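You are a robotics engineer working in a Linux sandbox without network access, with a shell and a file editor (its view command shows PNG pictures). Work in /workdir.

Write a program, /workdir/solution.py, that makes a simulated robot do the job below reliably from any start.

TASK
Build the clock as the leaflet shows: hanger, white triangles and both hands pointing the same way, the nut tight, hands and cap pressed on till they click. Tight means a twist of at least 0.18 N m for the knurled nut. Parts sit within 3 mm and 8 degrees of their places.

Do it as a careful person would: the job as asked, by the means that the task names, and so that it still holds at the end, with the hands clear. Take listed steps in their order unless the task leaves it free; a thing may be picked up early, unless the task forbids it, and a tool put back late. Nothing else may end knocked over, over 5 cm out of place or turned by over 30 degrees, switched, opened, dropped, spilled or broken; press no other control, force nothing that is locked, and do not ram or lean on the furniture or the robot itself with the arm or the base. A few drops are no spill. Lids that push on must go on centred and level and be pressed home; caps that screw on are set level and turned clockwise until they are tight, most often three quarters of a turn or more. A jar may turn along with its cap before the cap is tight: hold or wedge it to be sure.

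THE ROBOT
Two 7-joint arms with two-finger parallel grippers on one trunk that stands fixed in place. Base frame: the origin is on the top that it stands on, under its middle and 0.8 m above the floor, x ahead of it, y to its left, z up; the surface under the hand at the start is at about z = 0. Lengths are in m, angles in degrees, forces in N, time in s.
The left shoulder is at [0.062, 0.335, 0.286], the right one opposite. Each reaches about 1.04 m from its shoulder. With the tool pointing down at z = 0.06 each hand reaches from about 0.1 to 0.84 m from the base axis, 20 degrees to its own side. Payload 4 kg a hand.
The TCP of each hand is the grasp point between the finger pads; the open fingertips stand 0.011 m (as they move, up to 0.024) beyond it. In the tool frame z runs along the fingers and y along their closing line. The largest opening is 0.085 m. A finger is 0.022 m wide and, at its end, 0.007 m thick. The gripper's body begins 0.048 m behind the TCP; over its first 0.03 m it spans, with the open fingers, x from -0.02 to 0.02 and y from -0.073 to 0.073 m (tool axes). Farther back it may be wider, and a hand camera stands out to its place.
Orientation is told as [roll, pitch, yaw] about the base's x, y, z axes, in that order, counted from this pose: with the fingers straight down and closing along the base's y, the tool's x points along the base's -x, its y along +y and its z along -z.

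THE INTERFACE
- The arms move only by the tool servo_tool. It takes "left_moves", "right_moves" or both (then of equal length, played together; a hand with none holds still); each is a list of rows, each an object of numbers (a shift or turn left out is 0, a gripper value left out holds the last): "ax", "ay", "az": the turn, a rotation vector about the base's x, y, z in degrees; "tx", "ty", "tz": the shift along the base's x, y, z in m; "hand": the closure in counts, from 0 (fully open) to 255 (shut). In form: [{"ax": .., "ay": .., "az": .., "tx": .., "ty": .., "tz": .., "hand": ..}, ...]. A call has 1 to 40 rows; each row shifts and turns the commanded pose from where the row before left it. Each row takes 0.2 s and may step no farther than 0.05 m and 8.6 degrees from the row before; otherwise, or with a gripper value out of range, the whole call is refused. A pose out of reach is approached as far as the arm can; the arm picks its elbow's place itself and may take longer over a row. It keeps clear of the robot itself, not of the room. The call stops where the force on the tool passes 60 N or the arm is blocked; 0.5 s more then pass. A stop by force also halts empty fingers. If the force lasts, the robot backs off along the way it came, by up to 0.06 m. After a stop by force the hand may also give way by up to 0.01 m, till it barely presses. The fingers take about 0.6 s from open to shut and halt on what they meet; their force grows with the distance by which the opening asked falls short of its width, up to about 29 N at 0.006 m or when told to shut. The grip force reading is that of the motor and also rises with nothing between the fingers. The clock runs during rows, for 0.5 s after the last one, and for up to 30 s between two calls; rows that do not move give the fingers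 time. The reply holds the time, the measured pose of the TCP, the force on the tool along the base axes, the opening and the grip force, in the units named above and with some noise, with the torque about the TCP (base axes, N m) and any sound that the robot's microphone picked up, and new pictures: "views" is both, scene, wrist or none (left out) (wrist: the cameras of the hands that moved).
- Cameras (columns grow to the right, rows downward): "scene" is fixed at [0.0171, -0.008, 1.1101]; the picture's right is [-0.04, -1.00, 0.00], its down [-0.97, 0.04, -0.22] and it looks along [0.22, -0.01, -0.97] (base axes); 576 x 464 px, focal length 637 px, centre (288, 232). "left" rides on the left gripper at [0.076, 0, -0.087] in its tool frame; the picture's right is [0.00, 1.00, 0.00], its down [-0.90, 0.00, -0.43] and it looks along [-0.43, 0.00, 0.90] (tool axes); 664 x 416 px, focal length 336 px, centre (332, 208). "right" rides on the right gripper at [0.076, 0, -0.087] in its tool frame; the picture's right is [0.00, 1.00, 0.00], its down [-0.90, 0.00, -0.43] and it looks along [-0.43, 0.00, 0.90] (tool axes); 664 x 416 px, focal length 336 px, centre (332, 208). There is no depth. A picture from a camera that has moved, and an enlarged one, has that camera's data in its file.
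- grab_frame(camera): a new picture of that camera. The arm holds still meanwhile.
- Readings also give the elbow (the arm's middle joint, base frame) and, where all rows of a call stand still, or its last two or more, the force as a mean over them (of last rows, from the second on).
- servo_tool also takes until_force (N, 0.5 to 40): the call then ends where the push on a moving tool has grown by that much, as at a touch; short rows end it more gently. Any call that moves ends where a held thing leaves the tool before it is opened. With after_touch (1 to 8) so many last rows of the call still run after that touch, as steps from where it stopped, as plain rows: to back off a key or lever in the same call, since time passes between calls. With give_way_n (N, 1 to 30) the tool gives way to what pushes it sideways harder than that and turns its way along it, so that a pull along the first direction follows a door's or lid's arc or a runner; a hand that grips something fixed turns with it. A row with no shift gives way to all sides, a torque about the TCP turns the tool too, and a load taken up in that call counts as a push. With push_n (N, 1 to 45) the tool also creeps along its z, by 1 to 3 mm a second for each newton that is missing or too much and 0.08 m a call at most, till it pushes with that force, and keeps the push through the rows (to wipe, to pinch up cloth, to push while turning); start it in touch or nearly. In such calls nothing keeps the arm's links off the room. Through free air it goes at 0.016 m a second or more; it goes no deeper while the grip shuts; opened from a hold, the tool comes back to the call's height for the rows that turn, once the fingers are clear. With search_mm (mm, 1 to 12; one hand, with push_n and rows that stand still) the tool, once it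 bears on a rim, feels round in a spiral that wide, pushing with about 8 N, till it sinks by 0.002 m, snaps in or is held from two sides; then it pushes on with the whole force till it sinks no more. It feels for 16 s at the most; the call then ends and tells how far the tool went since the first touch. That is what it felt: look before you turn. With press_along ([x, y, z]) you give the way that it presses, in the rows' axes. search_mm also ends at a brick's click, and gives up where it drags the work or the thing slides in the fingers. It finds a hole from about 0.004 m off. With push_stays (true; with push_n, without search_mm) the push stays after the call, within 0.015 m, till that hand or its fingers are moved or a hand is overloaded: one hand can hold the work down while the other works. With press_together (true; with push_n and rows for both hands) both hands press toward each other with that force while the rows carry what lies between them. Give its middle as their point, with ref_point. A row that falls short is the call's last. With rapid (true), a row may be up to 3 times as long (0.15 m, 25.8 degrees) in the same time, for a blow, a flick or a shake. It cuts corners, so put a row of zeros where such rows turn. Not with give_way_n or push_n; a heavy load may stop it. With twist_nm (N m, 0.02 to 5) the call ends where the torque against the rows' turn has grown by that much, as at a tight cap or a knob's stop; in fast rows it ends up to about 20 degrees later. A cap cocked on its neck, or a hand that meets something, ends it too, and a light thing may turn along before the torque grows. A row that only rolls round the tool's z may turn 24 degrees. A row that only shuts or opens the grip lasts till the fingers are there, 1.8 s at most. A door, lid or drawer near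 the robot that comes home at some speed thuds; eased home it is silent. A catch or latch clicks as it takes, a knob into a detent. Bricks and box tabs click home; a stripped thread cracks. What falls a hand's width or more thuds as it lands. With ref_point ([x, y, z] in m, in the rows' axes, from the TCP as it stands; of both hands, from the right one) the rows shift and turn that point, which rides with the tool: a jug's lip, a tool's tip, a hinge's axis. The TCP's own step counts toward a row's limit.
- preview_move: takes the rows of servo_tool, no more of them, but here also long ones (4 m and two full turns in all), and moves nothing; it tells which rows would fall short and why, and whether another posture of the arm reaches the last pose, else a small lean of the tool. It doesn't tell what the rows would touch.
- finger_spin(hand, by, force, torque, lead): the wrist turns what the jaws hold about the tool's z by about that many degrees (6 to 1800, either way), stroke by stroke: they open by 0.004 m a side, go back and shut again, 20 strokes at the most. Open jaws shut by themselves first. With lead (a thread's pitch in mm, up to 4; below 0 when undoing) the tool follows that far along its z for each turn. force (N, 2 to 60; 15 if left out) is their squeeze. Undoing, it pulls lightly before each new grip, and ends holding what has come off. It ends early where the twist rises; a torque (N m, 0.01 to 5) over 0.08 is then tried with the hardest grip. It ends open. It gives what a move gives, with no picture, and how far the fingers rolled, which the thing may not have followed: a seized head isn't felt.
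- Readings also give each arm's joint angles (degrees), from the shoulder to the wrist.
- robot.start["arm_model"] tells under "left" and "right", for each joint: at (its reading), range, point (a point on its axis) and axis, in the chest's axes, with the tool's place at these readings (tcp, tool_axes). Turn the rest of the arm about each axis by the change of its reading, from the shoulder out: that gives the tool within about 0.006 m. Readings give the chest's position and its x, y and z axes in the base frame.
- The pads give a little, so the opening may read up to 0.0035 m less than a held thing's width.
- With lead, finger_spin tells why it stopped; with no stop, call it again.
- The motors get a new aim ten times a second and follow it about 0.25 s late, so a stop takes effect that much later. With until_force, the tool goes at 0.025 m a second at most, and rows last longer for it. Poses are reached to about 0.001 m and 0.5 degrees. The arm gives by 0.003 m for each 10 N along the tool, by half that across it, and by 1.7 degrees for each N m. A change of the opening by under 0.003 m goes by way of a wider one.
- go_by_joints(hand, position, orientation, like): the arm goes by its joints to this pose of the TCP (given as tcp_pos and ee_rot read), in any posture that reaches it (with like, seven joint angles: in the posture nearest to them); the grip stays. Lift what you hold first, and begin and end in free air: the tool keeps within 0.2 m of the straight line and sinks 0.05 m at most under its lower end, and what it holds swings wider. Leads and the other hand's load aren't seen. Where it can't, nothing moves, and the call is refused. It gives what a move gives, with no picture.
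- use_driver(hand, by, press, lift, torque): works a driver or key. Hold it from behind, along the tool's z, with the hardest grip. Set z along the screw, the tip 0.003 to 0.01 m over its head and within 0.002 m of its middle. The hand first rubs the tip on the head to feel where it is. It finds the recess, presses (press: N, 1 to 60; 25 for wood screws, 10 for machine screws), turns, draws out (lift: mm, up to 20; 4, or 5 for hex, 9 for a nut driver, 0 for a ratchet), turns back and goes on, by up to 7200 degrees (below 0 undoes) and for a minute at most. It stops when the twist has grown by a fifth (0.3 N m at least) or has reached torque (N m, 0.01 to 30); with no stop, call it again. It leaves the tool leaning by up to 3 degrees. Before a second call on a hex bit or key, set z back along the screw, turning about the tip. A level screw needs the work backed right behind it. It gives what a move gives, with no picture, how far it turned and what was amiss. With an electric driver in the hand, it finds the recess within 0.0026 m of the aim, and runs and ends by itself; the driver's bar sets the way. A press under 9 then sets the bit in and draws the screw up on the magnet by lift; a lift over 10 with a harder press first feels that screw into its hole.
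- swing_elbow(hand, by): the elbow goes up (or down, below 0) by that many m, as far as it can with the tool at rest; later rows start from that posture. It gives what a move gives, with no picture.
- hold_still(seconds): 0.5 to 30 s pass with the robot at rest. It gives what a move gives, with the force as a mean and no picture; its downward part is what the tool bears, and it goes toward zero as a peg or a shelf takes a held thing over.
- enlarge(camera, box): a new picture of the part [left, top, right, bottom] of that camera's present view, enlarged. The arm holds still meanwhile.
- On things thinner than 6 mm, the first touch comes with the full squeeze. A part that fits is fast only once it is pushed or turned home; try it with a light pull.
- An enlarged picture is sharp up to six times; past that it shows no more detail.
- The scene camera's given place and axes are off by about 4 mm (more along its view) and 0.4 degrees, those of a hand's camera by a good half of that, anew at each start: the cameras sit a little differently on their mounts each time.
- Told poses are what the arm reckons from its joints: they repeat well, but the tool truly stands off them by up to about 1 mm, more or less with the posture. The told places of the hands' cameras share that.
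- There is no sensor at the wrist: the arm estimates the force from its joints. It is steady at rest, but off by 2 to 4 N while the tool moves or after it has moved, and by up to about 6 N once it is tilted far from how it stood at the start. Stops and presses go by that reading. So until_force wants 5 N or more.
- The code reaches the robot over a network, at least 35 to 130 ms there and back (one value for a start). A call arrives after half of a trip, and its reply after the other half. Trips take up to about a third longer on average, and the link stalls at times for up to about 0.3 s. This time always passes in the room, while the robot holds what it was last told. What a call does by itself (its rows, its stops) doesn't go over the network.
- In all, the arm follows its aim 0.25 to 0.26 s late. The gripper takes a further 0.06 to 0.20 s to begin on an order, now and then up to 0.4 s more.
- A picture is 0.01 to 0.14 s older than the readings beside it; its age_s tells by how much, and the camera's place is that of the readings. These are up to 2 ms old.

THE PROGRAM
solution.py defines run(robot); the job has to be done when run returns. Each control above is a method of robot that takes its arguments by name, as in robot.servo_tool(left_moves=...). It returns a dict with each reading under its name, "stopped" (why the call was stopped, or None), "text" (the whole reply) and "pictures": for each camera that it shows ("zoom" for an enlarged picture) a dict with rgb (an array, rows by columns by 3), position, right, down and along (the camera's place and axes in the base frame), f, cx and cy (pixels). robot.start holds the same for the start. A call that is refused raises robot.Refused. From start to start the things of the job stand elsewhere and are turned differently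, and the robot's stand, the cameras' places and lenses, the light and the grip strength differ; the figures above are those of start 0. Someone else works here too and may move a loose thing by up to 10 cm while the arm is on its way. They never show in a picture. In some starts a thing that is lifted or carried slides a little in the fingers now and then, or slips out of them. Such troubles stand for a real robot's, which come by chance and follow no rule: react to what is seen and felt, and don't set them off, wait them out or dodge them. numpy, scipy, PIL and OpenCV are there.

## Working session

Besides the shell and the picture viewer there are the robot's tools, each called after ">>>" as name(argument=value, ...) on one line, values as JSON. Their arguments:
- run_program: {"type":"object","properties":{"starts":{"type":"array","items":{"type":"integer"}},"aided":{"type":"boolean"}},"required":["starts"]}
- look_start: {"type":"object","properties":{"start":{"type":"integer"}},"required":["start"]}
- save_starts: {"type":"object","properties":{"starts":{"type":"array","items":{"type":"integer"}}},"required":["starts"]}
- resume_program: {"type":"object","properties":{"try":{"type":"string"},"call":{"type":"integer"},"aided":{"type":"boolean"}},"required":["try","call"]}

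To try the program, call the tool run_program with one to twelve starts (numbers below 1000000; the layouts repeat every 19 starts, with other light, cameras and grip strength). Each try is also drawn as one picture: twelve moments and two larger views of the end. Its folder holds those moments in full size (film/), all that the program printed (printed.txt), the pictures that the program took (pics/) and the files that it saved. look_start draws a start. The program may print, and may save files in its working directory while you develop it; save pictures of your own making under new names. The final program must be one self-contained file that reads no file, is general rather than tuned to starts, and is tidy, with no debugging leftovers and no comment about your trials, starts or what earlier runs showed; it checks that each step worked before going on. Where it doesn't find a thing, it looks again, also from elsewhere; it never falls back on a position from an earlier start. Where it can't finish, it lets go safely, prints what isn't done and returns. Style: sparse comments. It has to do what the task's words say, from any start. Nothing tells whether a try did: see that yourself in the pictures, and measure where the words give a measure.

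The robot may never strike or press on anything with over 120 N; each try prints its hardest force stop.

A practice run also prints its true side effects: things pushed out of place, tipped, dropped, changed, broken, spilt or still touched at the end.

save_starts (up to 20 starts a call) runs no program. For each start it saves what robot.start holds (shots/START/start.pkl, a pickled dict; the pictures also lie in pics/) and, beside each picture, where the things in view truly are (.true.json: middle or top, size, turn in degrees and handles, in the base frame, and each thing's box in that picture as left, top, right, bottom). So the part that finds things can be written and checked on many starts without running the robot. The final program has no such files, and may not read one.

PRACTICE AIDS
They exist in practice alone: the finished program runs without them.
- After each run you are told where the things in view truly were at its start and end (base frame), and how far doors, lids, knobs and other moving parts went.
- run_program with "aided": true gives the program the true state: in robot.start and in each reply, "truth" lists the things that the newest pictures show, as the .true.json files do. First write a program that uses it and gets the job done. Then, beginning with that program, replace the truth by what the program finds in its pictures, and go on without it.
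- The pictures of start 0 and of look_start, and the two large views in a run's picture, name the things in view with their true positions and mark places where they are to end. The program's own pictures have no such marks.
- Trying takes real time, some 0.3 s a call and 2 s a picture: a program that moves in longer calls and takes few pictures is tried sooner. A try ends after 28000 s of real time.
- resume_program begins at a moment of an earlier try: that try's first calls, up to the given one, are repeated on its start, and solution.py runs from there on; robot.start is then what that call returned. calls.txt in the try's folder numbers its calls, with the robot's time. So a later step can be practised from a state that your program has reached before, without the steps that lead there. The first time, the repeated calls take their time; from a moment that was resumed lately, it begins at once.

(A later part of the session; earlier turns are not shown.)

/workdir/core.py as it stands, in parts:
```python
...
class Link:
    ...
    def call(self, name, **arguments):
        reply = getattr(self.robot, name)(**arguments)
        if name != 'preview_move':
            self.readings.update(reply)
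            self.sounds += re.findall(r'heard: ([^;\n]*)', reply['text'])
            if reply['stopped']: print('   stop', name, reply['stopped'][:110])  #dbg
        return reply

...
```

>>> run_program(starts=[164,166,167,168,169,170,174,177,178,179,190,191])

```text
start 164: the program ran to its end; ended at 1185 s after 708 calls; force stops 0; side effects: none; picture: runs/041_start164/film.png
truly, at the start (base frame, m): clock hanger middle [0.453, -0.095, 0.018], turned 0.0 degrees; rubber washer middle [0.217, 0.02, 0.019], turned -90.0 degrees; poured clock face middle [0.4, 0.14, 0.062], turned -90.0 degrees; steel washer middle [0.217, -0.045, 0.018], turned -90.0 degrees; hour stud middle [0.129, -0.163, 0.008], turned -1.0 degrees; hour stud middle [0.446, -0.2, 0.017], turned -31.0 degrees; hour stud middle [0.428, -0.039, 0.017], turned 84.0 degrees; hour stud middle [0.214, -0.181, 0.017], turned 162.0 degrees; knurled nut middle [0.303, 0.057, 0.014], turned 144.0 degrees; hour hand middle [0.02, 0.119, 0.005], turned -10.0 degrees; minute hand middle [0.123, -0.069, 0.005], turned -155.0 degrees; centre cap middle [0.134, 0.013, 0.006], turned -167.0 degrees; clock leaflet middle [0.595, 0.0, 0.133], turned -90.0 degrees; clock kit board middle [0.335, -0.01, 0.03], turned -90.0 degrees; clock movement middle [0.335, -0.06, 0.07], turned -90.0 degrees; blower switch middle [0.49, 0.346, 0.043], slid to 0.0 (shut 0.0, open 0.009)
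truly, at the end (base frame, m): clock hanger middle [0.358, -0.061, 0.054], turned -91.0 degrees; rubber washer middle [0.335, -0.06, 0.057], turned -81.0 degrees; poured clock face middle [0.336, -0.06, 0.062], turned -94.0 degrees; steel washer middle [0.336, -0.06, 0.066], turned -37.0 degrees; hour stud middle [0.277, -0.056, 0.067], turned 54.0 degrees; hour stud middle [0.394, -0.064, 0.067], turned -49.0 degrees; hour stud middle [0.342, 0.027, 0.067], turned 86.0 degrees; hour stud middle [0.33, -0.148, 0.067], turned -154.0 degrees; knurled nut middle [0.336, -0.06, 0.071], turned -26.0 degrees; hour hand middle [0.351, -0.06, 0.082], turned -91.0 degrees; minute hand middle [0.362, -0.06, 0.093], turned -90.0 degrees; centre cap middle [0.336, -0.06, 0.103], turned 133.0 degrees; wet coaster middle [0.285, 0.585, 0.063], turned 70.0 degrees; kitchen scale tare button middle [0.204, -0.675, 0.019], slid to -0.0 (shut 0.0, open 0.002); yoghurt pot middle [0.285, 0.585, 0.03], turned 30.0 degrees; kitchen scale middle [0.29, -0.62, 0.009], turned -90.0 degrees
truly, parts that move: blower switch slides from 0 (shut) to 9 (open) mm: 0 at the start, 0 to 0 on the way, 0 at the end; kitchen scale tare button slides from 0 (shut) to 2 (open) mm: -0 at the start, -0 to -0 on the way, -0 at the end
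done: finding the parts
done: hanger
done: rubber washer
done: clearing round the movement
done: face
done: steel washer
done: knurled nut
the nut is tight at about 0.3 N m
done: tightening the nut
done: squaring the face
done: stud 1
done: stud 2
done: stud 3
done: stud 4
done: hour hand
done: minute hand
done: cap
done: last check

start 166: the program ran to its end; ended at 1309 s after 722 calls; force stops 0; side effects: none; picture: runs/041_start166/film.png
truly, at the start (base frame, m): clock hanger middle [0.453, -0.095, 0.018], turned 0.0 degrees; rubber washer middle [0.217, 0.02, 0.019], turned -90.0 degrees; poured clock face middle [0.4, 0.14, 0.062], turned -90.0 degrees; steel washer middle [0.217, -0.045, 0.018], turned -90.0 degrees; hour stud middle [0.334, -0.152, 0.017], turned -170.0 degrees; hour stud middle [0.418, -0.07, 0.017], turned -121.0 degrees; hour stud middle [0.366, -0.178, 0.017], turned 165.0 degrees; hour stud middle [0.262, -0.122, 0.017], turned 115.0 degrees; knurled nut middle [0.019, 0.079, 0.005], turned -146.0 degrees; hour hand middle [0.257, 0.312, 0.005], turned 137.0 degrees; minute hand middle [0.201, 0.145, 0.014], turned -133.0 degrees; centre cap middle [0.146, -0.066, 0.006], turned -143.0 degrees; clock movement middle [0.335, -0.06, 0.07], turned -90.0 degrees; blower switch middle [0.49, 0.345, 0.043], slid to 0.0 (shut 0.0, open 0.009); clock leaflet middle [0.595, 0.0, 0.133], turned -90.0 degrees; mini blower middle [0.463, 0.394, 0.024], turned -90.0 degrees
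truly, at the end (base frame, m): poured clock face middle [0.335, -0.061, 0.062], turned -90.0 degrees; hour stud middle [0.278, -0.061, 0.067], turned -166.0 degrees; hour stud middle [0.335, -0.149, 0.067], turned -153.0 degrees; hour stud middle [0.394, -0.06, 0.067], turned -169.0 degrees; hour stud middle [0.335, 0.028, 0.067], turned 132.0 degrees; knurled nut middle [0.335, -0.06, 0.071], turned -17.0 degrees; hour hand middle [0.351, -0.06, 0.082], turned -91.0 degrees; minute hand middle [0.362, -0.059, 0.093], turned -89.0 degrees; centre cap middle [0.335, -0.06, 0.103], turned -177.0 degrees; wet coaster middle [0.285, 0.585, 0.063], turned 70.0 degrees; kitchen scale tare button middle [0.204, -0.675, 0.019], slid to -0.0 (shut 0.0, open 0.002); yoghurt pot middle [0.285, 0.585, 0.03], turned 30.0 degrees; kitchen scale middle [0.29, -0.62, 0.009], turned -90.0 degrees; wet coaster middle [0.295, 0.455, 0.063], turned 110.0 degrees; cup of black paint middle [0.235, -0.445, 0.043], turned -90.0 degrees; yoghurt pot middle [0.295, 0.455, 0.03], turned 30.0 degrees
truly, parts that move: blower switch slides from 0 (shut) to 9 (open) mm: 0 at the start, 0 to 0 on the way, 0 at the end; kitchen scale tare button slides from 0 (shut) to 2 (open) mm: -0 at the start, -0 to -0 on the way, -0 at the end
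done: finding the parts
done: hanger
done: rubber washer
done: clearing round the movement
done: face
done: steel washer
done: knurled nut
the nut is tight at about 0.3 N m
done: tightening the nut
done: squaring the face
done: stud 1
done: stud 2
done: stud 3
done: stud 4
done: hour hand
done: minute hand
done: cap
done: last check

start 167: the program ran to its end; ended at 1227 s after 720 calls; force stops 0; side effects: none; picture: runs/041_start167/film.png
truly, at the start (base frame, m): clock hanger middle [0.453, 0.105, 0.018], turned 0.0 degrees; rubber washer middle [0.217, 0.22, 0.019], turned -90.0 degrees; poured clock face middle [0.4, 0.34, 0.062], turned -90.0 degrees; steel washer middle [0.217, 0.155, 0.018], turned -90.0 degrees; hour stud middle [0.339, 0.057, 0.017], turned 77.0 degrees; hour stud middle [0.405, -0.063, 0.017], turned 131.0 degrees; hour stud middle [0.291, -0.067, 0.017], turned -80.0 degrees; hour stud middle [0.14, 0.076, 0.008], turned -167.0 degrees; knurled nut middle [0.336, 0.017, 0.014], turned -110.0 degrees; hour hand middle [0.134, 0.125, 0.005], turned 88.0 degrees; minute hand middle [0.182, 0.409, 0.014], turned 35.0 degrees; centre cap middle [0.132, 0.218, 0.006], turned 108.0 degrees; jar lid middle [0.76, 0.462, 0.092], turned -101.0 degrees; clock leaflet middle [0.595, 0.2, 0.133], turned -90.0 degrees; blower switch middle [0.49, 0.546, 0.043], slid to 0.0 (shut 0.0, open 0.009); jar lid middle [0.736, 0.545, 0.092], turned -74.0 degrees
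truly, at the end (base frame, m): poured clock face middle [0.335, 0.139, 0.062], turned -91.0 degrees; hour stud middle [0.393, 0.139, 0.067], turned 125.0 degrees; hour stud middle [0.337, 0.227, 0.067], turned -1.0 degrees; hour stud middle [0.334, 0.051, 0.067], turned -52.0 degrees; hour stud middle [0.277, 0.14, 0.067], turned -1.0 degrees; knurled nut middle [0.336, 0.14, 0.071], turned -169.0 degrees; hour hand middle [0.351, 0.14, 0.082], turned -91.0 degrees; minute hand middle [0.362, 0.14, 0.093], turned -90.0 degrees; centre cap middle [0.336, 0.14, 0.105], turned 94.0 degrees; wet coaster middle [0.295, 0.655, 0.063], turned 110.0 degrees; wet coaster middle [0.285, 0.785, 0.063], turned 70.0 degrees; yoghurt pot middle [0.295, 0.655, 0.03], turned 30.0 degrees; yoghurt pot middle [0.285, 0.785, 0.03], turned 30.0 degrees; kitchen scale tare button middle [0.204, -0.475, 0.019], slid to -0.0 (shut 0.0, open 0.002)
truly, parts that move: blower switch slides from 0 (shut) to 9 (open) mm: 0 at the start, 0 to 0 on the way, 0 at the end; kitchen scale tare button slides from 0 (shut) to 2 (open) mm: -0 at the start, -0 to -0 on the way, -0 at the end
done: finding the parts
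done: hanger
done: rubber washer
done: clearing round the movement
done: face
done: steel washer
done: knurled nut
the nut is tight at about 0.3 N m
done: tightening the nut
done: squaring the face
done: stud 1
done: stud 2
done: stud 3
the stud slipped out of the left hand
done: stud 4
the hour hand slipped out of the right hand
done: hour hand
done: minute hand
done: cap
done: last check

start 168: the program ran to its end; ended at 1055 s after 541 calls; force stops 0; side effects: none; picture: runs/041_start168/film.png
truly, at the start (base frame, m): clock hanger middle [0.453, 0.005, 0.018], turned 0.0 degrees; rubber washer middle [0.217, 0.12, 0.019], turned -90.0 degrees; poured clock face middle [0.4, 0.24, 0.062], turned -90.0 degrees; steel washer middle [0.217, 0.055, 0.018], turned -90.0 degrees; hour stud middle [0.138, -0.118, 0.008], turned 124.0 degrees; hour stud middle [0.172, -0.026, 0.008], turned 111.0 degrees; hour stud middle [0.141, 0.025, 0.008], turned -172.0 degrees; hour stud middle [0.239, -0.181, 0.008], turned -150.0 degrees; knurled nut middle [0.099, 0.097, 0.005], turned -162.0 degrees; hour hand middle [0.318, 0.379, 0.005], turned -119.0 degrees; minute hand middle [0.237, 0.221, 0.014], turned -24.0 degrees; centre cap middle [0.193, 0.248, 0.015], turned -107.0 degrees; clock movement middle [0.335, 0.04, 0.07], turned -90.0 degrees; blower switch middle [0.49, 0.445, 0.043], slid to 0.0 (shut 0.0, open 0.009); mini blower middle [0.463, 0.494, 0.024], turned -90.0 degrees; clock kit board middle [0.335, 0.09, 0.03], turned -90.0 degrees
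truly, at the end (base frame, m): clock hanger middle [0.357, 0.039, 0.054], turned -91.0 degrees; rubber washer middle [0.334, 0.04, 0.057], turned -106.0 degrees; poured clock face middle [0.334, 0.039, 0.062], turned -92.0 degrees; steel washer middle [0.334, 0.04, 0.066], turned -63.0 degrees; hour stud middle [0.336, 0.127, 0.067], turned 164.0 degrees; hour stud middle [0.392, 0.037, 0.067], turned 154.0 degrees; hour stud middle [0.275, 0.041, 0.067], turned -159.0 degrees; hour stud middle [0.33, -0.049, 0.067], turned -151.0 degrees; knurled nut middle [0.334, 0.04, 0.071], turned 30.0 degrees; hour hand middle [0.35, 0.04, 0.082], turned -90.0 degrees; minute hand middle [0.361, 0.04, 0.093], turned -90.0 degrees; centre cap middle [0.334, 0.04, 0.105], turned -117.0 degrees; wet coaster middle [0.285, 0.685, 0.063], turned 70.0 degrees; wet coaster middle [0.295, 0.555, 0.063], turned 110.0 degrees; yoghurt pot middle [0.285, 0.685, 0.03], turned 30.0 degrees; kitchen scale tare button middle [0.204, -0.575, 0.019], slid to -0.0 (shut 0.0, open 0.002)
truly, parts that move: blower switch slides from 0 (shut) to 9 (open) mm: 0 at the start, 0 to 0 on the way, 0 at the end; kitchen scale tare button slides from 0 (shut) to 2 (open) mm: -0 at the start, -0 to -0 on the way, -0 at the end
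done: finding the parts
done: hanger
done: rubber washer
done: clearing round the movement
done: face
done: steel washer
done: knurled nut
the nut is tight at about 0.3 N m
done: tightening the nut
done: squaring the face
done: stud 1
done: stud 2
done: stud 3
done: stud 4
done: hour hand
done: minute hand
done: cap
done: last check

start 169: the program ran to its end; ended at 1016 s after 553 calls; force stops 0; side effects: none; picture: runs/041_start169/film.png
truly, at the start (base frame, m): clock hanger middle [0.453, 0.005, 0.018], turned 0.0 degrees; rubber washer middle [0.217, 0.12, 0.019], turned -90.0 degrees; poured clock face middle [0.4, 0.24, 0.062], turned -90.0 degrees; steel washer middle [0.217, 0.055, 0.018], turned -90.0 degrees; hour stud middle [0.433, -0.061, 0.017], turned 147.0 degrees; hour stud middle [0.172, -0.117, 0.008], turned -85.0 degrees; hour stud middle [0.416, -0.097, 0.017], turned -86.0 degrees; hour stud middle [0.302, -0.058, 0.017], turned 5.0 degrees; knurled nut middle [0.082, 0.137, 0.005], turned 159.0 degrees; hour hand middle [0.274, 0.153, 0.014], turned 86.0 degrees; minute hand middle [0.218, 0.223, 0.014], turned 10.0 degrees; centre cap middle [0.425, 0.08, 0.015], turned 152.0 degrees; clock leaflet middle [0.595, 0.1, 0.133], turned -90.0 degrees; cup of magenta paint middle [0.416, -0.222, 0.024], turned -90.0 degrees; clock movement middle [0.335, 0.04, 0.07], turned -90.0 degrees; clock kit board middle [0.335, 0.09, 0.03], turned -90.0 degrees
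truly, at the end (base frame, m): clock hanger middle [0.358, 0.04, 0.054], turned -92.0 degrees; rubber washer middle [0.335, 0.041, 0.057], turned -108.0 degrees; poured clock face middle [0.335, 0.04, 0.062], turned -93.0 degrees; steel washer middle [0.335, 0.04, 0.066], turned -51.0 degrees; hour stud middle [0.393, 0.037, 0.067], turned 145.0 degrees; hour stud middle [0.277, 0.043, 0.067], turned -60.0 degrees; hour stud middle [0.34, 0.128, 0.067], turned -76.0 degrees; hour stud middle [0.331, -0.048, 0.067], turned 33.0 degrees; knurled nut middle [0.336, 0.041, 0.071], turned 58.0 degrees; hour hand middle [0.351, 0.041, 0.082], turned -89.0 degrees; minute hand middle [0.362, 0.041, 0.093], turned -90.0 degrees; centre cap middle [0.336, 0.041, 0.103], turned 153.0 degrees; wet coaster middle [0.285, 0.685, 0.063], turned 70.0 degrees; wet coaster middle [0.295, 0.555, 0.063], turned 110.0 degrees; yoghurt pot middle [0.285, 0.685, 0.03], turned 30.0 degrees; kitchen scale tare button middle [0.204, -0.575, 0.019], slid to -0.0 (shut 0.0, open 0.002)
truly, parts that move: blower switch slides from 0 (shut) to 9 (open) mm: 0 at the start, 0 to 0 on the way, 0 at the end; kitchen scale tare button slides from 0 (shut) to 2 (open) mm: -0 at the start, -0 to -0 on the way, -0 at the end
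done: finding the parts
done: hanger
done: rubber washer
done: clearing round the movement
done: face
done: steel washer
done: knurled nut
the nut is tight at about 0.3 N m
done: tightening the nut
done: squaring the face
done: stud 1
done: stud 2
done: stud 3
done: stud 4
done: hour hand
done: minute hand
done: cap
done: last check

start 170: the program ran to its end; ended at 965 s after 570 calls; force stops 0; side effects: none; picture: runs/041_start170/film.png
truly, at the start (base frame, m): clock hanger middle [0.453, -0.145, 0.018], turned 0.0 degrees; rubber washer middle [0.217, -0.03, 0.019], turned -90.0 degrees; poured clock face middle [0.4, 0.09, 0.062], turned -90.0 degrees; steel washer middle [0.217, -0.095, 0.018], turned -90.0 degrees; hour stud middle [0.389, -0.235, 0.017], turned 15.0 degrees; hour stud middle [0.344, -0.03, 0.017], turned 87.0 degrees; hour stud middle [0.475, -0.263, 0.017], turned 99.0 degrees; knurled nut middle [0.073, -0.141, 0.005], turned -72.0 degrees; hour hand middle [0.329, 0.26, 0.005], turned -99.0 degrees; minute hand middle [0.261, -0.054, 0.014], turned -174.0 degrees; centre cap middle [0.135, -0.08, 0.006], turned 106.0 degrees; blower switch middle [0.49, 0.295, 0.043], slid to 0.0 (shut 0.0, open 0.009); clock movement middle [0.335, -0.11, 0.07], turned -90.0 degrees; clock leaflet middle [0.595, -0.05, 0.133], turned -90.0 degrees; mini blower middle [0.463, 0.344, 0.024], turned -90.0 degrees; clock kit board middle [0.335, -0.06, 0.03], turned -90.0 degrees
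truly, at the end (base frame, m): clock hanger middle [0.358, -0.111, 0.054], turned -93.0 degrees; rubber washer middle [0.336, -0.11, 0.057], turned -85.0 degrees; poured clock face middle [0.336, -0.11, 0.062], turned -91.0 degrees; steel washer middle [0.335, -0.11, 0.066], turned -31.0 degrees; hour stud middle [0.394, -0.11, 0.067], turned 28.0 degrees; hour stud middle [0.337, -0.021, 0.067], turned 56.0 degrees; hour stud middle [0.278, -0.109, 0.067], turned 71.0 degrees; hour stud middle [0.335, -0.198, 0.067], turned 130.0 degrees; knurled nut middle [0.335, -0.11, 0.071], turned -67.0 degrees; hour hand middle [0.35, -0.11, 0.082], turned -89.0 degrees; minute hand middle [0.361, -0.11, 0.093], turned -90.0 degrees; centre cap middle [0.335, -0.11, 0.103], turned 121.0 degrees; wet coaster middle [0.285, 0.535, 0.063], turned 70.0 degrees; kitchen scale tare button middle [0.204, -0.725, 0.019], slid to -0.0 (shut 0.0, open 0.002); cup of black paint middle [0.235, -0.495, 0.043], turned -90.0 degrees; kitchen scale middle [0.29, -0.67, 0.009], turned -90.0 degrees
truly, parts that move: blower switch slides from 0 (shut) to 9 (open) mm: 0 at the start, 0 to 0 on the way, 0 at the end; kitchen scale tare button slides from 0 (shut) to 2 (open) mm: -0 at the start, -0 to -0 on the way, -0 at the end
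done: finding the parts
done: hanger
done: rubber washer
done: clearing round the movement
done: face
done: steel washer
done: knurled nut
the nut is tight at about 0.27 N m
done: tightening the nut
done: squaring the face
done: stud 1
done: stud 2
done: stud 3
done: stud 4
done: hour hand
done: minute hand
done: cap
done: last check

start 174: the program ran to its end; ended at 1086 s after 646 calls; force stops 0; side effects: none; picture: runs/041_start174/film.png
truly, at the start (base frame, m): clock hanger middle [0.453, -0.095, 0.018], turned 0.0 degrees; rubber washer middle [0.217, 0.02, 0.019], turned -90.0 degrees; poured clock face middle [0.4, 0.14, 0.062], turned -90.0 degrees; steel washer middle [0.217, -0.045, 0.018], turned -90.0 degrees; hour stud middle [0.197, -0.146, 0.017], turned 159.0 degrees; hour stud middle [0.208, -0.086, 0.017], turned 41.0 degrees; hour stud middle [0.372, -0.148, 0.017], turned -54.0 degrees; hour stud middle [0.426, 0.006, 0.017], turned 11.0 degrees; knurled nut middle [0.458, -0.273, 0.012], turned 94.0 degrees; hour hand middle [0.288, 0.14, 0.014], turned -66.0 degrees; minute hand middle [0.185, 0.168, 0.014], turned 106.0 degrees; clock movement middle [0.335, -0.06, 0.07], turned -90.0 degrees; cup of magenta paint middle [0.416, -0.322, 0.024], turned -90.0 degrees; clock kit board middle [0.335, -0.01, 0.03], turned -90.0 degrees; clock leaflet middle [0.595, 0.0, 0.133], turned -90.0 degrees; cup of white paint middle [0.328, -0.336, 0.024], turned -50.0 degrees
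truly, at the end (base frame, m): clock hanger middle [0.357, -0.061, 0.054], turned -92.0 degrees; rubber washer middle [0.334, -0.06, 0.057], turned -75.0 degrees; poured clock face middle [0.335, -0.06, 0.062], turned -90.0 degrees; steel washer middle [0.334, -0.061, 0.066], turned -159.0 degrees; hour stud middle [0.335, 0.027, 0.067], turned -137.0 degrees; hour stud middle [0.277, -0.061, 0.067], turned 28.0 degrees; hour stud middle [0.336, -0.148, 0.067], turned -56.0 degrees; hour stud middle [0.392, -0.06, 0.067], turned -5.0 degrees; hour hand middle [0.35, -0.061, 0.082], turned -90.0 degrees; minute hand middle [0.361, -0.061, 0.093], turned -90.0 degrees; centre cap middle [0.334, -0.061, 0.103], turned -65.0 degrees; wet coaster middle [0.285, 0.585, 0.063], turned 70.0 degrees; kitchen scale tare button middle [0.204, -0.675, 0.019], slid to -0.0 (shut 0.0, open 0.002); yoghurt pot middle [0.285, 0.585, 0.03], turned 30.0 degrees; kitchen scale middle [0.29, -0.62, 0.009], turned -90.0 degrees; wet coaster middle [0.295, 0.455, 0.063], turned 110.0 degrees
truly, parts that move: blower switch slides from 0 (shut) to 9 (open) mm: 0 at the start, 0 to 0 on the way, 0 at the end; kitchen scale tare button slides from 0 (shut) to 2 (open) mm: -0 at the start, -0 to -0 on the way, -0 at the end
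done: finding the parts
done: hanger
done: rubber washer
done: clearing round the movement
done: face
the steel washer slipped out of the left hand
done: steel washer
done: knurled nut
the nut is tight at about 0.25 N m
done: tightening the nut
done: squaring the face
done: stud 1
done: stud 2
done: stud 3
done: stud 4
done: hour hand
done: minute hand
done: cap
done: last check

start 177: the program ran to its end; ended at 987 s after 577 calls; force stops 0; side effects: none; picture: runs/041_start177/film.png
truly, at the start (base frame, m): clock hanger middle [0.453, -0.045, 0.018], turned 0.0 degrees; rubber washer middle [0.217, 0.07, 0.019], turned -90.0 degrees; poured clock face middle [0.4, 0.19, 0.062], turned -90.0 degrees; steel washer middle [0.217, 0.005, 0.018], turned -90.0 degrees; hour stud middle [0.474, -0.141, 0.017], turned -20.0 degrees; hour stud middle [0.351, -0.126, 0.017], turned 14.0 degrees; hour stud middle [0.269, 0.13, 0.017], turned 97.0 degrees; hour stud middle [0.351, 0.086, 0.017], turned -78.0 degrees; knurled nut middle [0.182, -0.11, 0.014], turned 151.0 degrees; hour hand middle [0.129, -0.055, 0.005], turned 99.0 degrees; minute hand middle [0.146, 0.201, 0.005], turned -125.0 degrees; centre cap middle [0.377, -0.213, 0.015], turned -4.0 degrees; clock movement middle [0.335, -0.01, 0.07], turned -90.0 degrees; cup of magenta paint middle [0.416, -0.272, 0.024], turned -90.0 degrees; clock leaflet middle [0.595, 0.05, 0.133], turned -90.0 degrees; cup of white paint middle [0.328, -0.286, 0.024], turned -50.0 degrees
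truly, at the end (base frame, m): clock hanger middle [0.357, -0.01, 0.054], turned -92.0 degrees; rubber washer middle [0.335, -0.009, 0.057], turned 13.0 degrees; poured clock face middle [0.336, -0.009, 0.062], turned -92.0 degrees; steel washer middle [0.335, -0.009, 0.066], turned -33.0 degrees; hour stud middle [0.332, -0.097, 0.067], turned -41.0 degrees; hour stud middle [0.393, -0.012, 0.067], turned 13.0 degrees; hour stud middle [0.277, -0.006, 0.067], turned 66.0 degrees; hour stud middle [0.34, 0.079, 0.067], turned -124.0 degrees; knurled nut middle [0.335, -0.01, 0.071], turned 125.0 degrees; minute hand middle [0.361, -0.01, 0.093], turned -90.0 degrees; wet coaster middle [0.285, 0.635, 0.063], turned 70.0 degrees; kitchen scale tare button middle [0.204, -0.625, 0.019], slid to -0.0 (shut 0.0, open 0.002); yoghurt pot middle [0.285, 0.635, 0.03], turned 30.0 degrees; wet coaster middle [0.295, 0.505, 0.063], turned 110.0 degrees; kitchen scale middle [0.29, -0.57, 0.009], turned -90.0 degrees; yoghurt pot middle [0.295, 0.505, 0.03], turned 30.0 degrees
truly, parts that move: blower switch slides from 0 (shut) to 9 (open) mm: 0 at the start, 0 to 0 on the way, 0 at the end; kitchen scale tare button slides from 0 (shut) to 2 (open) mm: -0 at the start, -0 to -0 on the way, -0 at the end
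done: finding the parts
done: hanger
done: rubber washer
done: clearing round the movement
done: face
done: steel washer
done: knurled nut
the nut is tight at about 0.3 N m
done: tightening the nut
done: squaring the face
done: stud 1
done: stud 2
done: stud 3
done: stud 4
done: hour hand
done: minute hand
done: cap
done: last check

start 178: the program ran to its end; ended at 1291 s after 744 calls; force stops 0; side effects: none; picture: runs/041_start178/film.png
truly, at the start (base frame, m): clock hanger middle [0.453, 0.005, 0.018], turned 0.0 degrees; rubber washer middle [0.217, 0.12, 0.019], turned -90.0 degrees; poured clock face middle [0.4, 0.24, 0.062], turned -90.0 degrees; steel washer middle [0.217, 0.055, 0.018], turned -90.0 degrees; hour stud middle [0.136, -0.102, 0.008], turned 156.0 degrees; hour stud middle [0.26, 0.033, 0.017], turned 45.0 degrees; hour stud middle [0.339, 0.111, 0.017], turned -175.0 degrees; knurled nut middle [0.265, 0.104, 0.014], turned -146.0 degrees; hour hand middle [0.068, 0.056, 0.005], turned 120.0 degrees; minute hand middle [0.101, -0.007, 0.005], turned 131.0 degrees; centre cap middle [0.183, 0.044, 0.015], turned -109.0 degrees; clock leaflet middle [0.595, 0.1, 0.133], turned -90.0 degrees; clock kit board middle [0.335, 0.09, 0.03], turned -90.0 degrees; clock movement middle [0.335, 0.04, 0.07], turned -90.0 degrees; blower switch middle [0.49, 0.445, 0.043], slid to 0.0 (shut 0.0, open 0.009); cup of magenta paint middle [0.416, -0.222, 0.024], turned -90.0 degrees
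truly, at the end (base frame, m): clock hanger middle [0.359, 0.039, 0.054], turned -91.0 degrees; rubber washer middle [0.335, 0.039, 0.057], turned -90.0 degrees; poured clock face middle [0.336, 0.039, 0.062], turned -88.0 degrees; hour stud middle [0.333, 0.127, 0.067], turned -126.0 degrees; hour stud middle [0.278, 0.038, 0.067], turned -85.0 degrees; hour stud middle [0.338, -0.049, 0.067], turned 3.0 degrees; knurled nut middle [0.336, 0.04, 0.071], turned 153.0 degrees; hour hand middle [0.351, 0.04, 0.082], turned -90.0 degrees; minute hand middle [0.362, 0.04, 0.093], turned -89.0 degrees; centre cap middle [0.336, 0.04, 0.103], turned -153.0 degrees; kitchen scale tare button middle [0.204, -0.575, 0.019], slid to -0.0 (shut 0.0, open 0.002); yoghurt pot middle [0.295, 0.555, 0.03], turned 30.0 degrees; kitchen scale middle [0.29, -0.52, 0.009], turned -90.0 degrees
truly, parts that move: blower switch slides from 0 (shut) to 9 (open) mm: 0 at the start, 0 to 0 on the way, 0 at the end; kitchen scale tare button slides from 0 (shut) to 2 (open) mm: -0 at the start, -0 to -0 on the way, -0 at the end
done: finding the parts
done: hanger
done: rubber washer
the stud slipped out of the right hand
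done: clearing round the movement
done: face
done: steel washer
done: knurled nut
the nut is tight at about 0.3 N m
done: tightening the nut
done: squaring the face
done: stud 1
done: stud 2
done: stud 3
done: stud 4
done: hour hand
done: minute hand
done: cap
done: last check

start 179: the program ran to its end; ended at 1320 s after 753 calls; force stops 0; side effects: none; picture: runs/041_start179/film.png
truly, at the start (base frame, m): clock hanger middle [0.453, -0.195, 0.018], turned 0.0 degrees; rubber washer middle [0.217, -0.08, 0.019], turned -90.0 degrees; poured clock face middle [0.4, 0.04, 0.062], turned -90.0 degrees; steel washer middle [0.217, -0.145, 0.018], turned -90.0 degrees; hour stud middle [0.182, -0.126, 0.017], turned -59.0 degrees; hour stud middle [0.419, -0.192, 0.017], turned 69.0 degrees; hour stud middle [0.407, -0.265, 0.017], turned -36.0 degrees; hour stud middle [0.315, -0.014, 0.017], turned -170.0 degrees; knurled nut middle [0.269, -0.025, 0.014], turned -76.0 degrees; hour hand middle [0.108, 0.098, 0.005], turned 59.0 degrees; minute hand middle [0.181, 0.02, 0.015], turned -143.0 degrees; centre cap middle [0.27, -0.193, 0.015], turned -7.0 degrees; clock leaflet middle [0.595, -0.1, 0.133], turned -90.0 degrees; mixing cup middle [0.485, -0.635, 0.043], turned -90.0 degrees; cup of yellow paint middle [0.435, -0.525, 0.024], turned -160.0 degrees; sponge middle [0.574, -0.539, 0.016]
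truly, at the end (base frame, m): poured clock face middle [0.336, -0.161, 0.062], turned -89.0 degrees; hour stud middle [0.336, -0.25, 0.067], turned -17.0 degrees; hour stud middle [0.278, -0.162, 0.067], turned 74.0 degrees; hour stud middle [0.335, -0.074, 0.067], turned -74.0 degrees; hour stud middle [0.393, -0.161, 0.067], turned -139.0 degrees; knurled nut middle [0.335, -0.161, 0.071], turned -124.0 degrees; hour hand middle [0.351, -0.161, 0.082], turned -90.0 degrees; minute hand middle [0.362, -0.161, 0.093], turned -91.0 degrees; centre cap middle [0.335, -0.161, 0.103], turned 4.0 degrees; cup of black paint middle [0.235, -0.545, 0.043], turned -90.0 degrees; wet coaster middle [0.285, 0.485, 0.063], turned 70.0 degrees; kitchen scale tare button middle [0.204, -0.775, 0.019], slid to -0.0 (shut 0.0, open 0.002); kitchen scale middle [0.29, -0.72, 0.009], turned -90.0 degrees; yoghurt pot middle [0.285, 0.485, 0.03], turned 30.0 degrees; cup of purple paint middle [0.345, -0.53, 0.024], turned -159.0 degrees
truly, parts that move: kitchen scale tare button slides from 0 (shut) to 2 (open) mm: -0 at the start, -0 to -0 on the way, -0 at the end; blower switch slides from 0 (shut) to 9 (open) mm: 0 at the start, 0 to 0 on the way, 0 at the end
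done: finding the parts
done: hanger
done: rubber washer
done: clearing round the movement
done: face
done: steel washer
done: knurled nut
the nut is tight at about 0.3 N m
done: tightening the nut
done: squaring the face
the stud slipped out of the left hand
done: stud 1
done: stud 2
done: stud 3
done: stud 4
done: hour hand
done: minute hand
done: cap
done: last check

start 190: the program ran to its end; ended at 1218 s after 694 calls; force stops 0; side effects: none; picture: runs/041_start190/film.png
truly, at the start (base frame, m): clock hanger middle [0.453, -0.145, 0.018], turned 0.0 degrees; rubber washer middle [0.217, -0.03, 0.019], turned -90.0 degrees; poured clock face middle [0.4, 0.09, 0.062], turned -90.0 degrees; steel washer middle [0.217, -0.095, 0.018], turned -90.0 degrees; hour stud middle [0.306, -0.312, 0.017], turned -80.0 degrees; hour stud middle [0.145, -0.177, 0.008], turned -132.0 degrees; hour stud middle [0.258, -0.191, 0.017], turned -126.0 degrees; hour stud middle [0.184, -0.3, 0.017], turned -132.0 degrees; knurled nut middle [0.309, 0.148, 0.014], turned 6.0 degrees; hour hand middle [0.09, 0.015, 0.005], turned -121.0 degrees; minute hand middle [0.234, 0.272, 0.005], turned 96.0 degrees; centre cap middle [0.114, -0.266, 0.006], turned 102.0 degrees; cup of yellow paint middle [0.435, -0.475, 0.024], turned -160.0 degrees; mixing cup middle [0.485, -0.585, 0.043], turned -90.0 degrees; cup of magenta paint middle [0.416, -0.372, 0.024], turned -90.0 degrees; cup of purple paint middle [0.345, -0.48, 0.024], turned -159.0 degrees
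truly, at the end (base frame, m): clock hanger middle [0.359, -0.11, 0.054], turned -91.0 degrees; rubber washer middle [0.336, -0.11, 0.057], turned -81.0 degrees; poured clock face middle [0.337, -0.11, 0.062], turned -90.0 degrees; steel washer middle [0.336, -0.11, 0.066], turned -57.0 degrees; hour stud middle [0.336, -0.198, 0.067], turned -65.0 degrees; hour stud middle [0.337, -0.021, 0.067], turned -136.0 degrees; hour stud middle [0.395, -0.11, 0.067], turned -97.0 degrees; hour stud middle [0.279, -0.11, 0.067], turned -120.0 degrees; knurled nut middle [0.336, -0.11, 0.071], turned -32.0 degrees; hour hand middle [0.351, -0.11, 0.082], turned -91.0 degrees; minute hand middle [0.362, -0.11, 0.093], turned -90.0 degrees; centre cap middle [0.336, -0.11, 0.103], turned 133.0 degrees; wet coaster middle [0.285, 0.535, 0.063], turned 70.0 degrees; kitchen scale tare button middle [0.204, -0.725, 0.019], slid to -0.0 (shut 0.0, open 0.002); cup of black paint middle [0.235, -0.495, 0.043], turned -90.0 degrees; kitchen scale middle [0.29, -0.67, 0.009], turned -90.0 degrees
truly, parts that move: blower switch slides from 0 (shut) to 9 (open) mm: 0 at the start, 0 to 0 on the way, 0 at the end; kitchen scale tare button slides from 0 (shut) to 2 (open) mm: -0 at the start, -0 to -0 on the way, -0 at the end
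done: finding the parts
done: hanger
done: rubber washer
done: clearing round the movement
done: face
done: steel washer
done: knurled nut
the nut is tight at about 0.28 N m
done: tightening the nut
done: squaring the face
done: stud 1
done: stud 2
done: stud 3
done: stud 4
done: hour hand
done: minute hand
done: cap
done: last check

start 191: the program ran to its end; ended at 1330 s after 730 calls; force stops 0; side effects: none; picture: runs/041_start191/film.png
truly, at the start (base frame, m): clock hanger middle [0.453, -0.195, 0.018], turned 0.0 degrees; rubber washer middle [0.217, -0.08, 0.019], turned -90.0 degrees; poured clock face middle [0.4, 0.04, 0.062], turned -90.0 degrees; steel washer middle [0.217, -0.145, 0.018], turned -90.0 degrees; hour stud middle [0.154, -0.167, 0.008], turned 69.0 degrees; hour stud middle [0.239, -0.325, 0.017], turned 40.0 degrees; hour stud middle [0.286, -0.041, 0.017], turned -112.0 degrees; hour stud middle [0.434, -0.11, 0.017], turned -91.0 degrees; knurled nut middle [0.268, -0.255, 0.014], turned 81.0 degrees; hour hand middle [0.092, 0.123, 0.005], turned -7.0 degrees; minute hand middle [0.249, 0.093, 0.014], turned -1.0 degrees; centre cap middle [0.338, -0.29, 0.015], turned 29.0 degrees; cup of magenta paint middle [0.416, -0.422, 0.024], turned -90.0 degrees; cup of white paint middle [0.328, -0.436, 0.024], turned -50.0 degrees; cup of yellow paint middle [0.435, -0.525, 0.024], turned -160.0 degrees; spare paint cup middle [0.256, -0.439, 0.024], turned -90.0 degrees
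truly, at the end (base frame, m): poured clock face middle [0.336, -0.16, 0.062], turned -90.0 degrees; hour stud middle [0.336, -0.073, 0.067], turned -179.0 degrees; hour stud middle [0.337, -0.248, 0.067], turned 56.0 degrees; hour stud middle [0.278, -0.16, 0.067], turned -96.0 degrees; hour stud middle [0.395, -0.16, 0.067], turned -78.0 degrees; knurled nut middle [0.336, -0.159, 0.071], turned 171.0 degrees; hour hand middle [0.351, -0.16, 0.082], turned -91.0 degrees; minute hand middle [0.362, -0.159, 0.093], turned -90.0 degrees; centre cap middle [0.336, -0.159, 0.103], turned 75.0 degrees; cup of black paint middle [0.235, -0.545, 0.043], turned -90.0 degrees; wet coaster middle [0.285, 0.485, 0.063], turned 70.0 degrees; kitchen scale tare button middle [0.204, -0.775, 0.019], slid to -0.0 (shut 0.0, open 0.002); kitchen scale middle [0.29, -0.72, 0.009], turned -90.0 degrees; yoghurt pot middle [0.285, 0.485, 0.03], turned 30.0 degrees; cup of purple paint middle [0.345, -0.53, 0.024], turned -159.0 degrees; spare paint cup middle [0.256, -0.439, 0.024], turned -90.0 degrees
truly, parts that move: blower switch slides from 0 (shut) to 9 (open) mm: 0 at the start, 0 to 0 on the way, 0 at the end; kitchen scale tare button slides from 0 (shut) to 2 (open) mm: -0 at the start, -0 to -0 on the way, -0 at the end
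done: finding the parts
done: hanger
done: rubber washer
done: clearing round the movement
done: face
done: steel washer
done: knurled nut
the nut is tight at about 0.3 N m
done: tightening the nut
done: squaring the face
done: stud 1
done: stud 2
done: stud 3
done: stud 4
done: hour hand
done: minute hand
done: cap
done: last check
```

```bash
cd /workdir; for s in 167 168 169 177; do echo == $s; tail -42 runs/041_start$s/calls.txt | tr '\n' ';' | sed 's/servo_tool/S/g; s/preview_move/P/g'; echo; ls runs/041_start$s/pics | grep png | tail -12 | tr '\n' ' '; done; ls runs/041_start167 runs/041_start167/film; cat runs/038*/printed.txt | cut -c1-150 | head -50
```

```text
== 167
679 1175.5 s S;680 1175.6 s enlarge;681 1175.7 s enlarge;682 1177.0 s S;683 1177.9 s S;684 1178.9 s S;685 1179.9 s S;686 1186.5 s S;687 1187.5 s S;688 1188.8 s S;689 1189.8 s S;690 1190.8 s S;691 1190.9 s enlarge;692 1192.1 s S;693 1192.2 s P;694 1194.0 s S;695 1195.0 s S;696 1196.0 s S;697 1196.9 s S;698 1198.9 s S;699 1200.3 s S;700 1201.7 s S;701 1203.1 s S;702 1204.4 s S;703 1205.6 s S;704 1209.6 s S;705 1210.6 s S;706 1211.6 s S;707 1212.7 s S;708 1212.8 s enlarge;709 1214.0 s S;710 1214.1 s P;711 1216.7 s S;712 1216.8 s enlarge;713 1216.9 s P;714 1218.5 s S;715 1218.6 s enlarge;716 1218.7 s enlarge;717 1218.9 s enlarge;718 1219.0 s enlarge;719 1219.2 s P;720 1227.0 s S;
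722_zoom.png 726_zoom.png 729_zoom.png 732_zoom.png 733_zoom.png 743_zoom.png 761_zoom.png 765_zoom.png 768_zoom.png 769_zoom.png 770_zoom.png 771_zoom.png == 168
500 999.5 s P;501 1002.5 s S;502 1002.5 s enlarge;503 1002.6 s enlarge;504 1003.8 s S;505 1004.7 s S;506 1005.7 s S;507 1006.6 s S;508 1013.1 s S;509 1014.1 s S;510 1015.4 s S;511 1016.4 s S;512 1017.3 s S;513 1017.4 s enlarge;514 1018.6 s S;515 1018.6 s P;516 1020.0 s S;517 1020.9 s S;518 1021.8 s S;519 1022.8 s S;520 1024.9 s S;521 1026.3 s S;522 1027.6 s S;523 1029.0 s S;524 1032.3 s S;525 1033.2 s S;526 1034.4 s S;527 1035.3 s S;528 1035.4 s enlarge;529 1036.8 s S;530 1036.8 s P;531 1038.4 s S;532 1038.4 s enlarge;533 1038.5 s P;534 1040.5 s S;535 1040.5 s enlarge;536 1040.6 s enlarge;537 1040.7 s enlarge;538 1040.8 s enlarge;539 1041.0 s P;540 1049.7 s S;541 1054.6 s S;
538_zoom.png 543_zoom.png 546_zoom.png 549_zoom.png 550_zoom.png 560_zoom.png 575_zoom.png 579_zoom.png 582_zoom.png 583_zoom.png 584_zoom.png 585_zoom.png == 169
512 962.1 s P;513 964.5 s S;514 964.7 s enlarge;515 964.8 s enlarge;516 966.1 s S;517 967.1 s S;518 968.2 s S;519 969.2 s S;520 975.8 s S;521 977.3 s S;522 978.7 s S;523 979.7 s S;524 980.7 s S;525 980.9 s enlarge;526 982.2 s S;527 982.3 s P;528 983.7 s S;529 984.8 s S;530 985.8 s S;531 986.8 s S;532 988.9 s S;533 990.3 s S;534 991.7 s S;535 993.2 s S;536 994.6 s S;537 998.5 s S;538 999.5 s S;539 1000.7 s S;540 1001.7 s S;541 1001.9 s enlarge;542 1003.4 s S;543 1003.5 s P;544 1005.2 s S;545 1005.3 s enlarge;546 1005.5 s P;547 1007.5 s S;548 1007.7 s enlarge;549 1007.9 s enlarge;550 1008.1 s enlarge;551 1008.3 s enlarge;552 1008.6 s P;553 1015.6 s S;
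553_zoom.png 557_zoom.png 560_zoom.png 563_zoom.png 564_zoom.png 574_zoom.png 591_zoom.png 595_zoom.png 598_zoom.png 599_zoom.png 600_zoom.png 601_zoom.png == 177
536 936.7 s P;537 939.7 s S;538 939.7 s enlarge;539 939.8 s enlarge;540 941.1 s S;541 942.0 s S;542 943.0 s S;543 944.0 s S;544 950.5 s S;545 951.5 s S;546 952.9 s S;547 953.9 s S;548 954.8 s S;549 954.9 s enlarge;550 956.1 s S;551 956.2 s P;552 957.6 s S;553 958.6 s S;554 959.6 s S;555 960.5 s S;556 962.5 s S;557 963.9 s S;558 965.2 s S;559 966.6 s S;560 968.0 s S;561 971.8 s S;562 972.7 s S;563 973.7 s S;564 974.7 s S;565 974.8 s enlarge;566 976.0 s S;567 976.1 s P;568 977.6 s S;569 977.7 s enlarge;570 977.9 s P;571 979.2 s S;572 979.3 s enlarge;573 979.4 s enlarge;574 979.6 s enlarge;575 979.7 s enlarge;576 980.0 s P;577 986.5 s S;
577_zoom.png 581_zoom.png 584_zoom.png 587_zoom.png 588_zoom.png 598_zoom.png 615_zoom.png 619_zoom.png 622_zoom.png 623_zoom.png 624_zoom.png 625_zoom.png runs/041_start167:
calls.txt
film
film.png
pics
printed.txt
solution.py

runs/041_start167/film:
00_0s.png
01_42s.png
02_71s.png
03_110s.png
04_162s.png
05_245s.png
06_314s.png
07_463s.png
08_752s.png
09_976s.png
10_1083s.png
11_1227s.png
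start 1127.2 [0.3352, -0.1594, 0.1293] [0.1, -0.6, -109.6] F [1.3, -0.6, -0.9] 0.0129  []
      {'name': 'hour hand', 'centre': [0.351, -0.16, 0.082], 'size': [0.015, 0.046, 0.01], 'yaw': -90.0, 'tilt': 0, 'foot_top_z': [0.078, 0.087]}
      {'name': 'minute hand', 'centre': [0.362, -0.16, 0.093], 'size': [0.015, 0.068, 0.01], 'yaw': -91.0, 'tilt': 0, 'foot_top_z': [0.088, 0.098]}
      {'name': 'centre cap', 'centre': [0.335, -0.159, 0.11], 'size': [0.013, 0.013, 0.011], 'yaw': 7.0, 'tilt': 0, 'foot_top_z': [0.105, 0.116]}
      {'name': 'clock movement', 'centre': [0.335, -0.16, 0.07], 'size': [0.056, 0.056, 0.066], 'yaw': -90.0, 'tilt': 0, 'foot_top_z': [0.037, 0.103]}
stir 1133.8 [0.3355, -0.1605, 0.1237] [0.1, -0.5, -109.6] F [0.4, 1.1, -2.0] 0.0129  []
      {'name': 'hour hand', 'centre': [0.351, -0.16, 0.082], 'size': [0.015, 0.046, 0.01], 'yaw': -90.0, 'tilt': 0, 'foot_top_z': [0.078, 0.087]}
      {'name': 'minute hand', 'centre': [0.362, -0.16, 0.093], 'size': [0.015, 0.068, 0.01], 'yaw': -91.0, 'tilt': 0, 'foot_top_z': [0.088, 0.098]}
      {'name': 'centre cap', 'centre': [0.335, -0.16, 0.105], 'size': [0.013, 0.013, 0.011], 'yaw': 6.0, 'tilt': 0, 'foot_top_z': [0.099, 0.11]}
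      {'name': 'clock movement', 'centre': [0.335, -0.16, 0.07], 'size': [0.056, 0.056, 0.066], 'yaw': -90.0, 'tilt': 0, 'foot_top_z': [0.037, 0.103]}
touch 1134.8 [0.3356, -0.1607, 0.1234] [0.2, -0.6, -109.6] F [0.5, 1.9, 3.8] 0.0129  []
      {'name': 'hour hand', 'centre': [0.351, -0.16, 0.082], 'size': [0.015, 0.046, 0.01], 'yaw': -90.0, 'tilt': 0, 'foot_top_z': [0.078, 0.087]}
      {'name': 'minute hand', 'centre': [0.362, -0.16, 0.093], 'size': [0.015, 0.068, 0.01], 'yaw': -91.0, 'tilt': 0, 'foot_top_z': [0.088, 0.098]}
      {'name': 'centre cap', 'centre': [0.335, -0.161, 0.104], 'size': [0.013, 0.013, 0.011], 'yaw': 6.0, 'tilt': 0, 'foot_top_z': [0.099, 0.11]}
      {'name': 'clock movement', 'centre': [0.335, -0.16, 0.07], 'size': [0.056, 0.056, 0.066], 'yaw': -90.0, 'tilt': 0, 'foot_top_z': [0.037, 0.103]}
press 0.0015 1135.7 [0.3356, -0.1607, 0.1233] [0.3, -0.7, -109.6] F [0.8, 0.6, 4.8] 0.0129  []
      {'name': 'hour hand', 'centre': [0.351, -0.16, 0.082], 'size': [0.015, 0.046, 0.01], 'yaw': -90.0, 'tilt': 0, 'foot_top_z': [0.078, 0.087]}
      {'name': 'minute hand', 'centre': [0.362, -0.16, 0.093], 'size': [0.015, 0.068, 0.01], 'yaw': -91.0, 'tilt': 0, 'foot_top_z': [0.088, 0.098]}
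      {'name': 'centre cap', 'centre': [0.336, -0.161, 0.104], 'size': [0.013, 0.013, 0.011], 'yaw': 5.0, 'tilt': 0, 'foot_top_z': [0.099, 0.11]}
      {'name': 'clock movement', 'centre': [0.335, -0.16, 0.07], 'size': [0.056, 0.056, 0.066], 'yaw': -90.0, 'tilt': 0, 'foot_top_z': [0.037, 0.103]}
press 0.003 1136.9 [0.3355, -0.161, 0.1228] [0.3, -0.8, -109.6] F [-0.8, 1.1, 7.2] 0.0129  []
      {'name': 'hour hand', 'centre': [0.351, -0.16, 0.082], 'size': [0.015, 0.046, 0.01], 'yaw': -90.0, 'tilt': 0, 'foot_top_z': [0.078, 0.087]}
      {'name': 'minute hand', 'centre': [0.362, -0.161, 0.093], 'size': [0.015, 0.068, 0.01], 'yaw': -91.0, 'tilt': 0, 'foot_top_z': [0.088, 0.098]}
      {'name': 'centre cap', 'centre': [0.336, -0.161, 0.104], 'size': [0.013, 0.013, 0.011], 'yaw': 3.0, 'tilt': 0, 'foot_top_z': [0.099, 0.11]}
      {'name': 'clock movement', 'centre': [0.335, -0.16, 0.07], 'size': [0.056, 0.056, 0.066], 'yaw': -90.0, 'tilt': 0, 'foot_top_z': [0.037, 0.103]}
press 0.0045 1138.1 [0.3357, -0.1611, 0.1217] [0.3, -0.8, -109.7] F [-0.4, 1.3, 8.1] 0.0129  []
      {'name': 'hour hand', 'centre': [0.351, -0.16, 0.082], 'size': [0.015, 0.046, 0.01], 'yaw': -90.0, 'tilt': 0, 'foot_top_z': [0.078, 0.087]}
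      {'name': 'minute hand', 'centre': [0.362, -0.161, 0.093], 'size': [0.015, 0.068, 0.01], 'yaw': -91.0, 'tilt': 0, 'foot_top_z': [0.088, 0.098]}
      {'name': 'centre cap', 'centre': [0.336, -0.161, 0.104], 'size': [0.013, 0.013, 0.011], 'yaw': 2.0, 'tilt': 1, 'foot_top_z': [0.098, 0.11]}
      {'name': 'clock movement', 'centre': [0.336, -0.16, 0.07], 'size': [0.056, 0.056, 0.066], 'yaw': -90.0, 'tilt': 0, 'foot_top_z': [0.037, 0.103]}
Traceback (most recent call last):
  File "solution.py", line 24, in run
    show('look', robot.grab_frame(camera=name))
    ~~~~^^^^^^^^^^^^^^^^^^^^^^^^^^^^^^^^^^^^^^^
  File "solution.py", line 6, in show
    print(tag, r['clock'], r[name + '_tcp_pos'], r[name + '_ee_rot'], 'F', r[name + '_ft_force'], r[name + '_finger_gap'], (r['stopped'] or '')[:60], 
               ~^^^^^^^^^
KeyError: 'clock'
```

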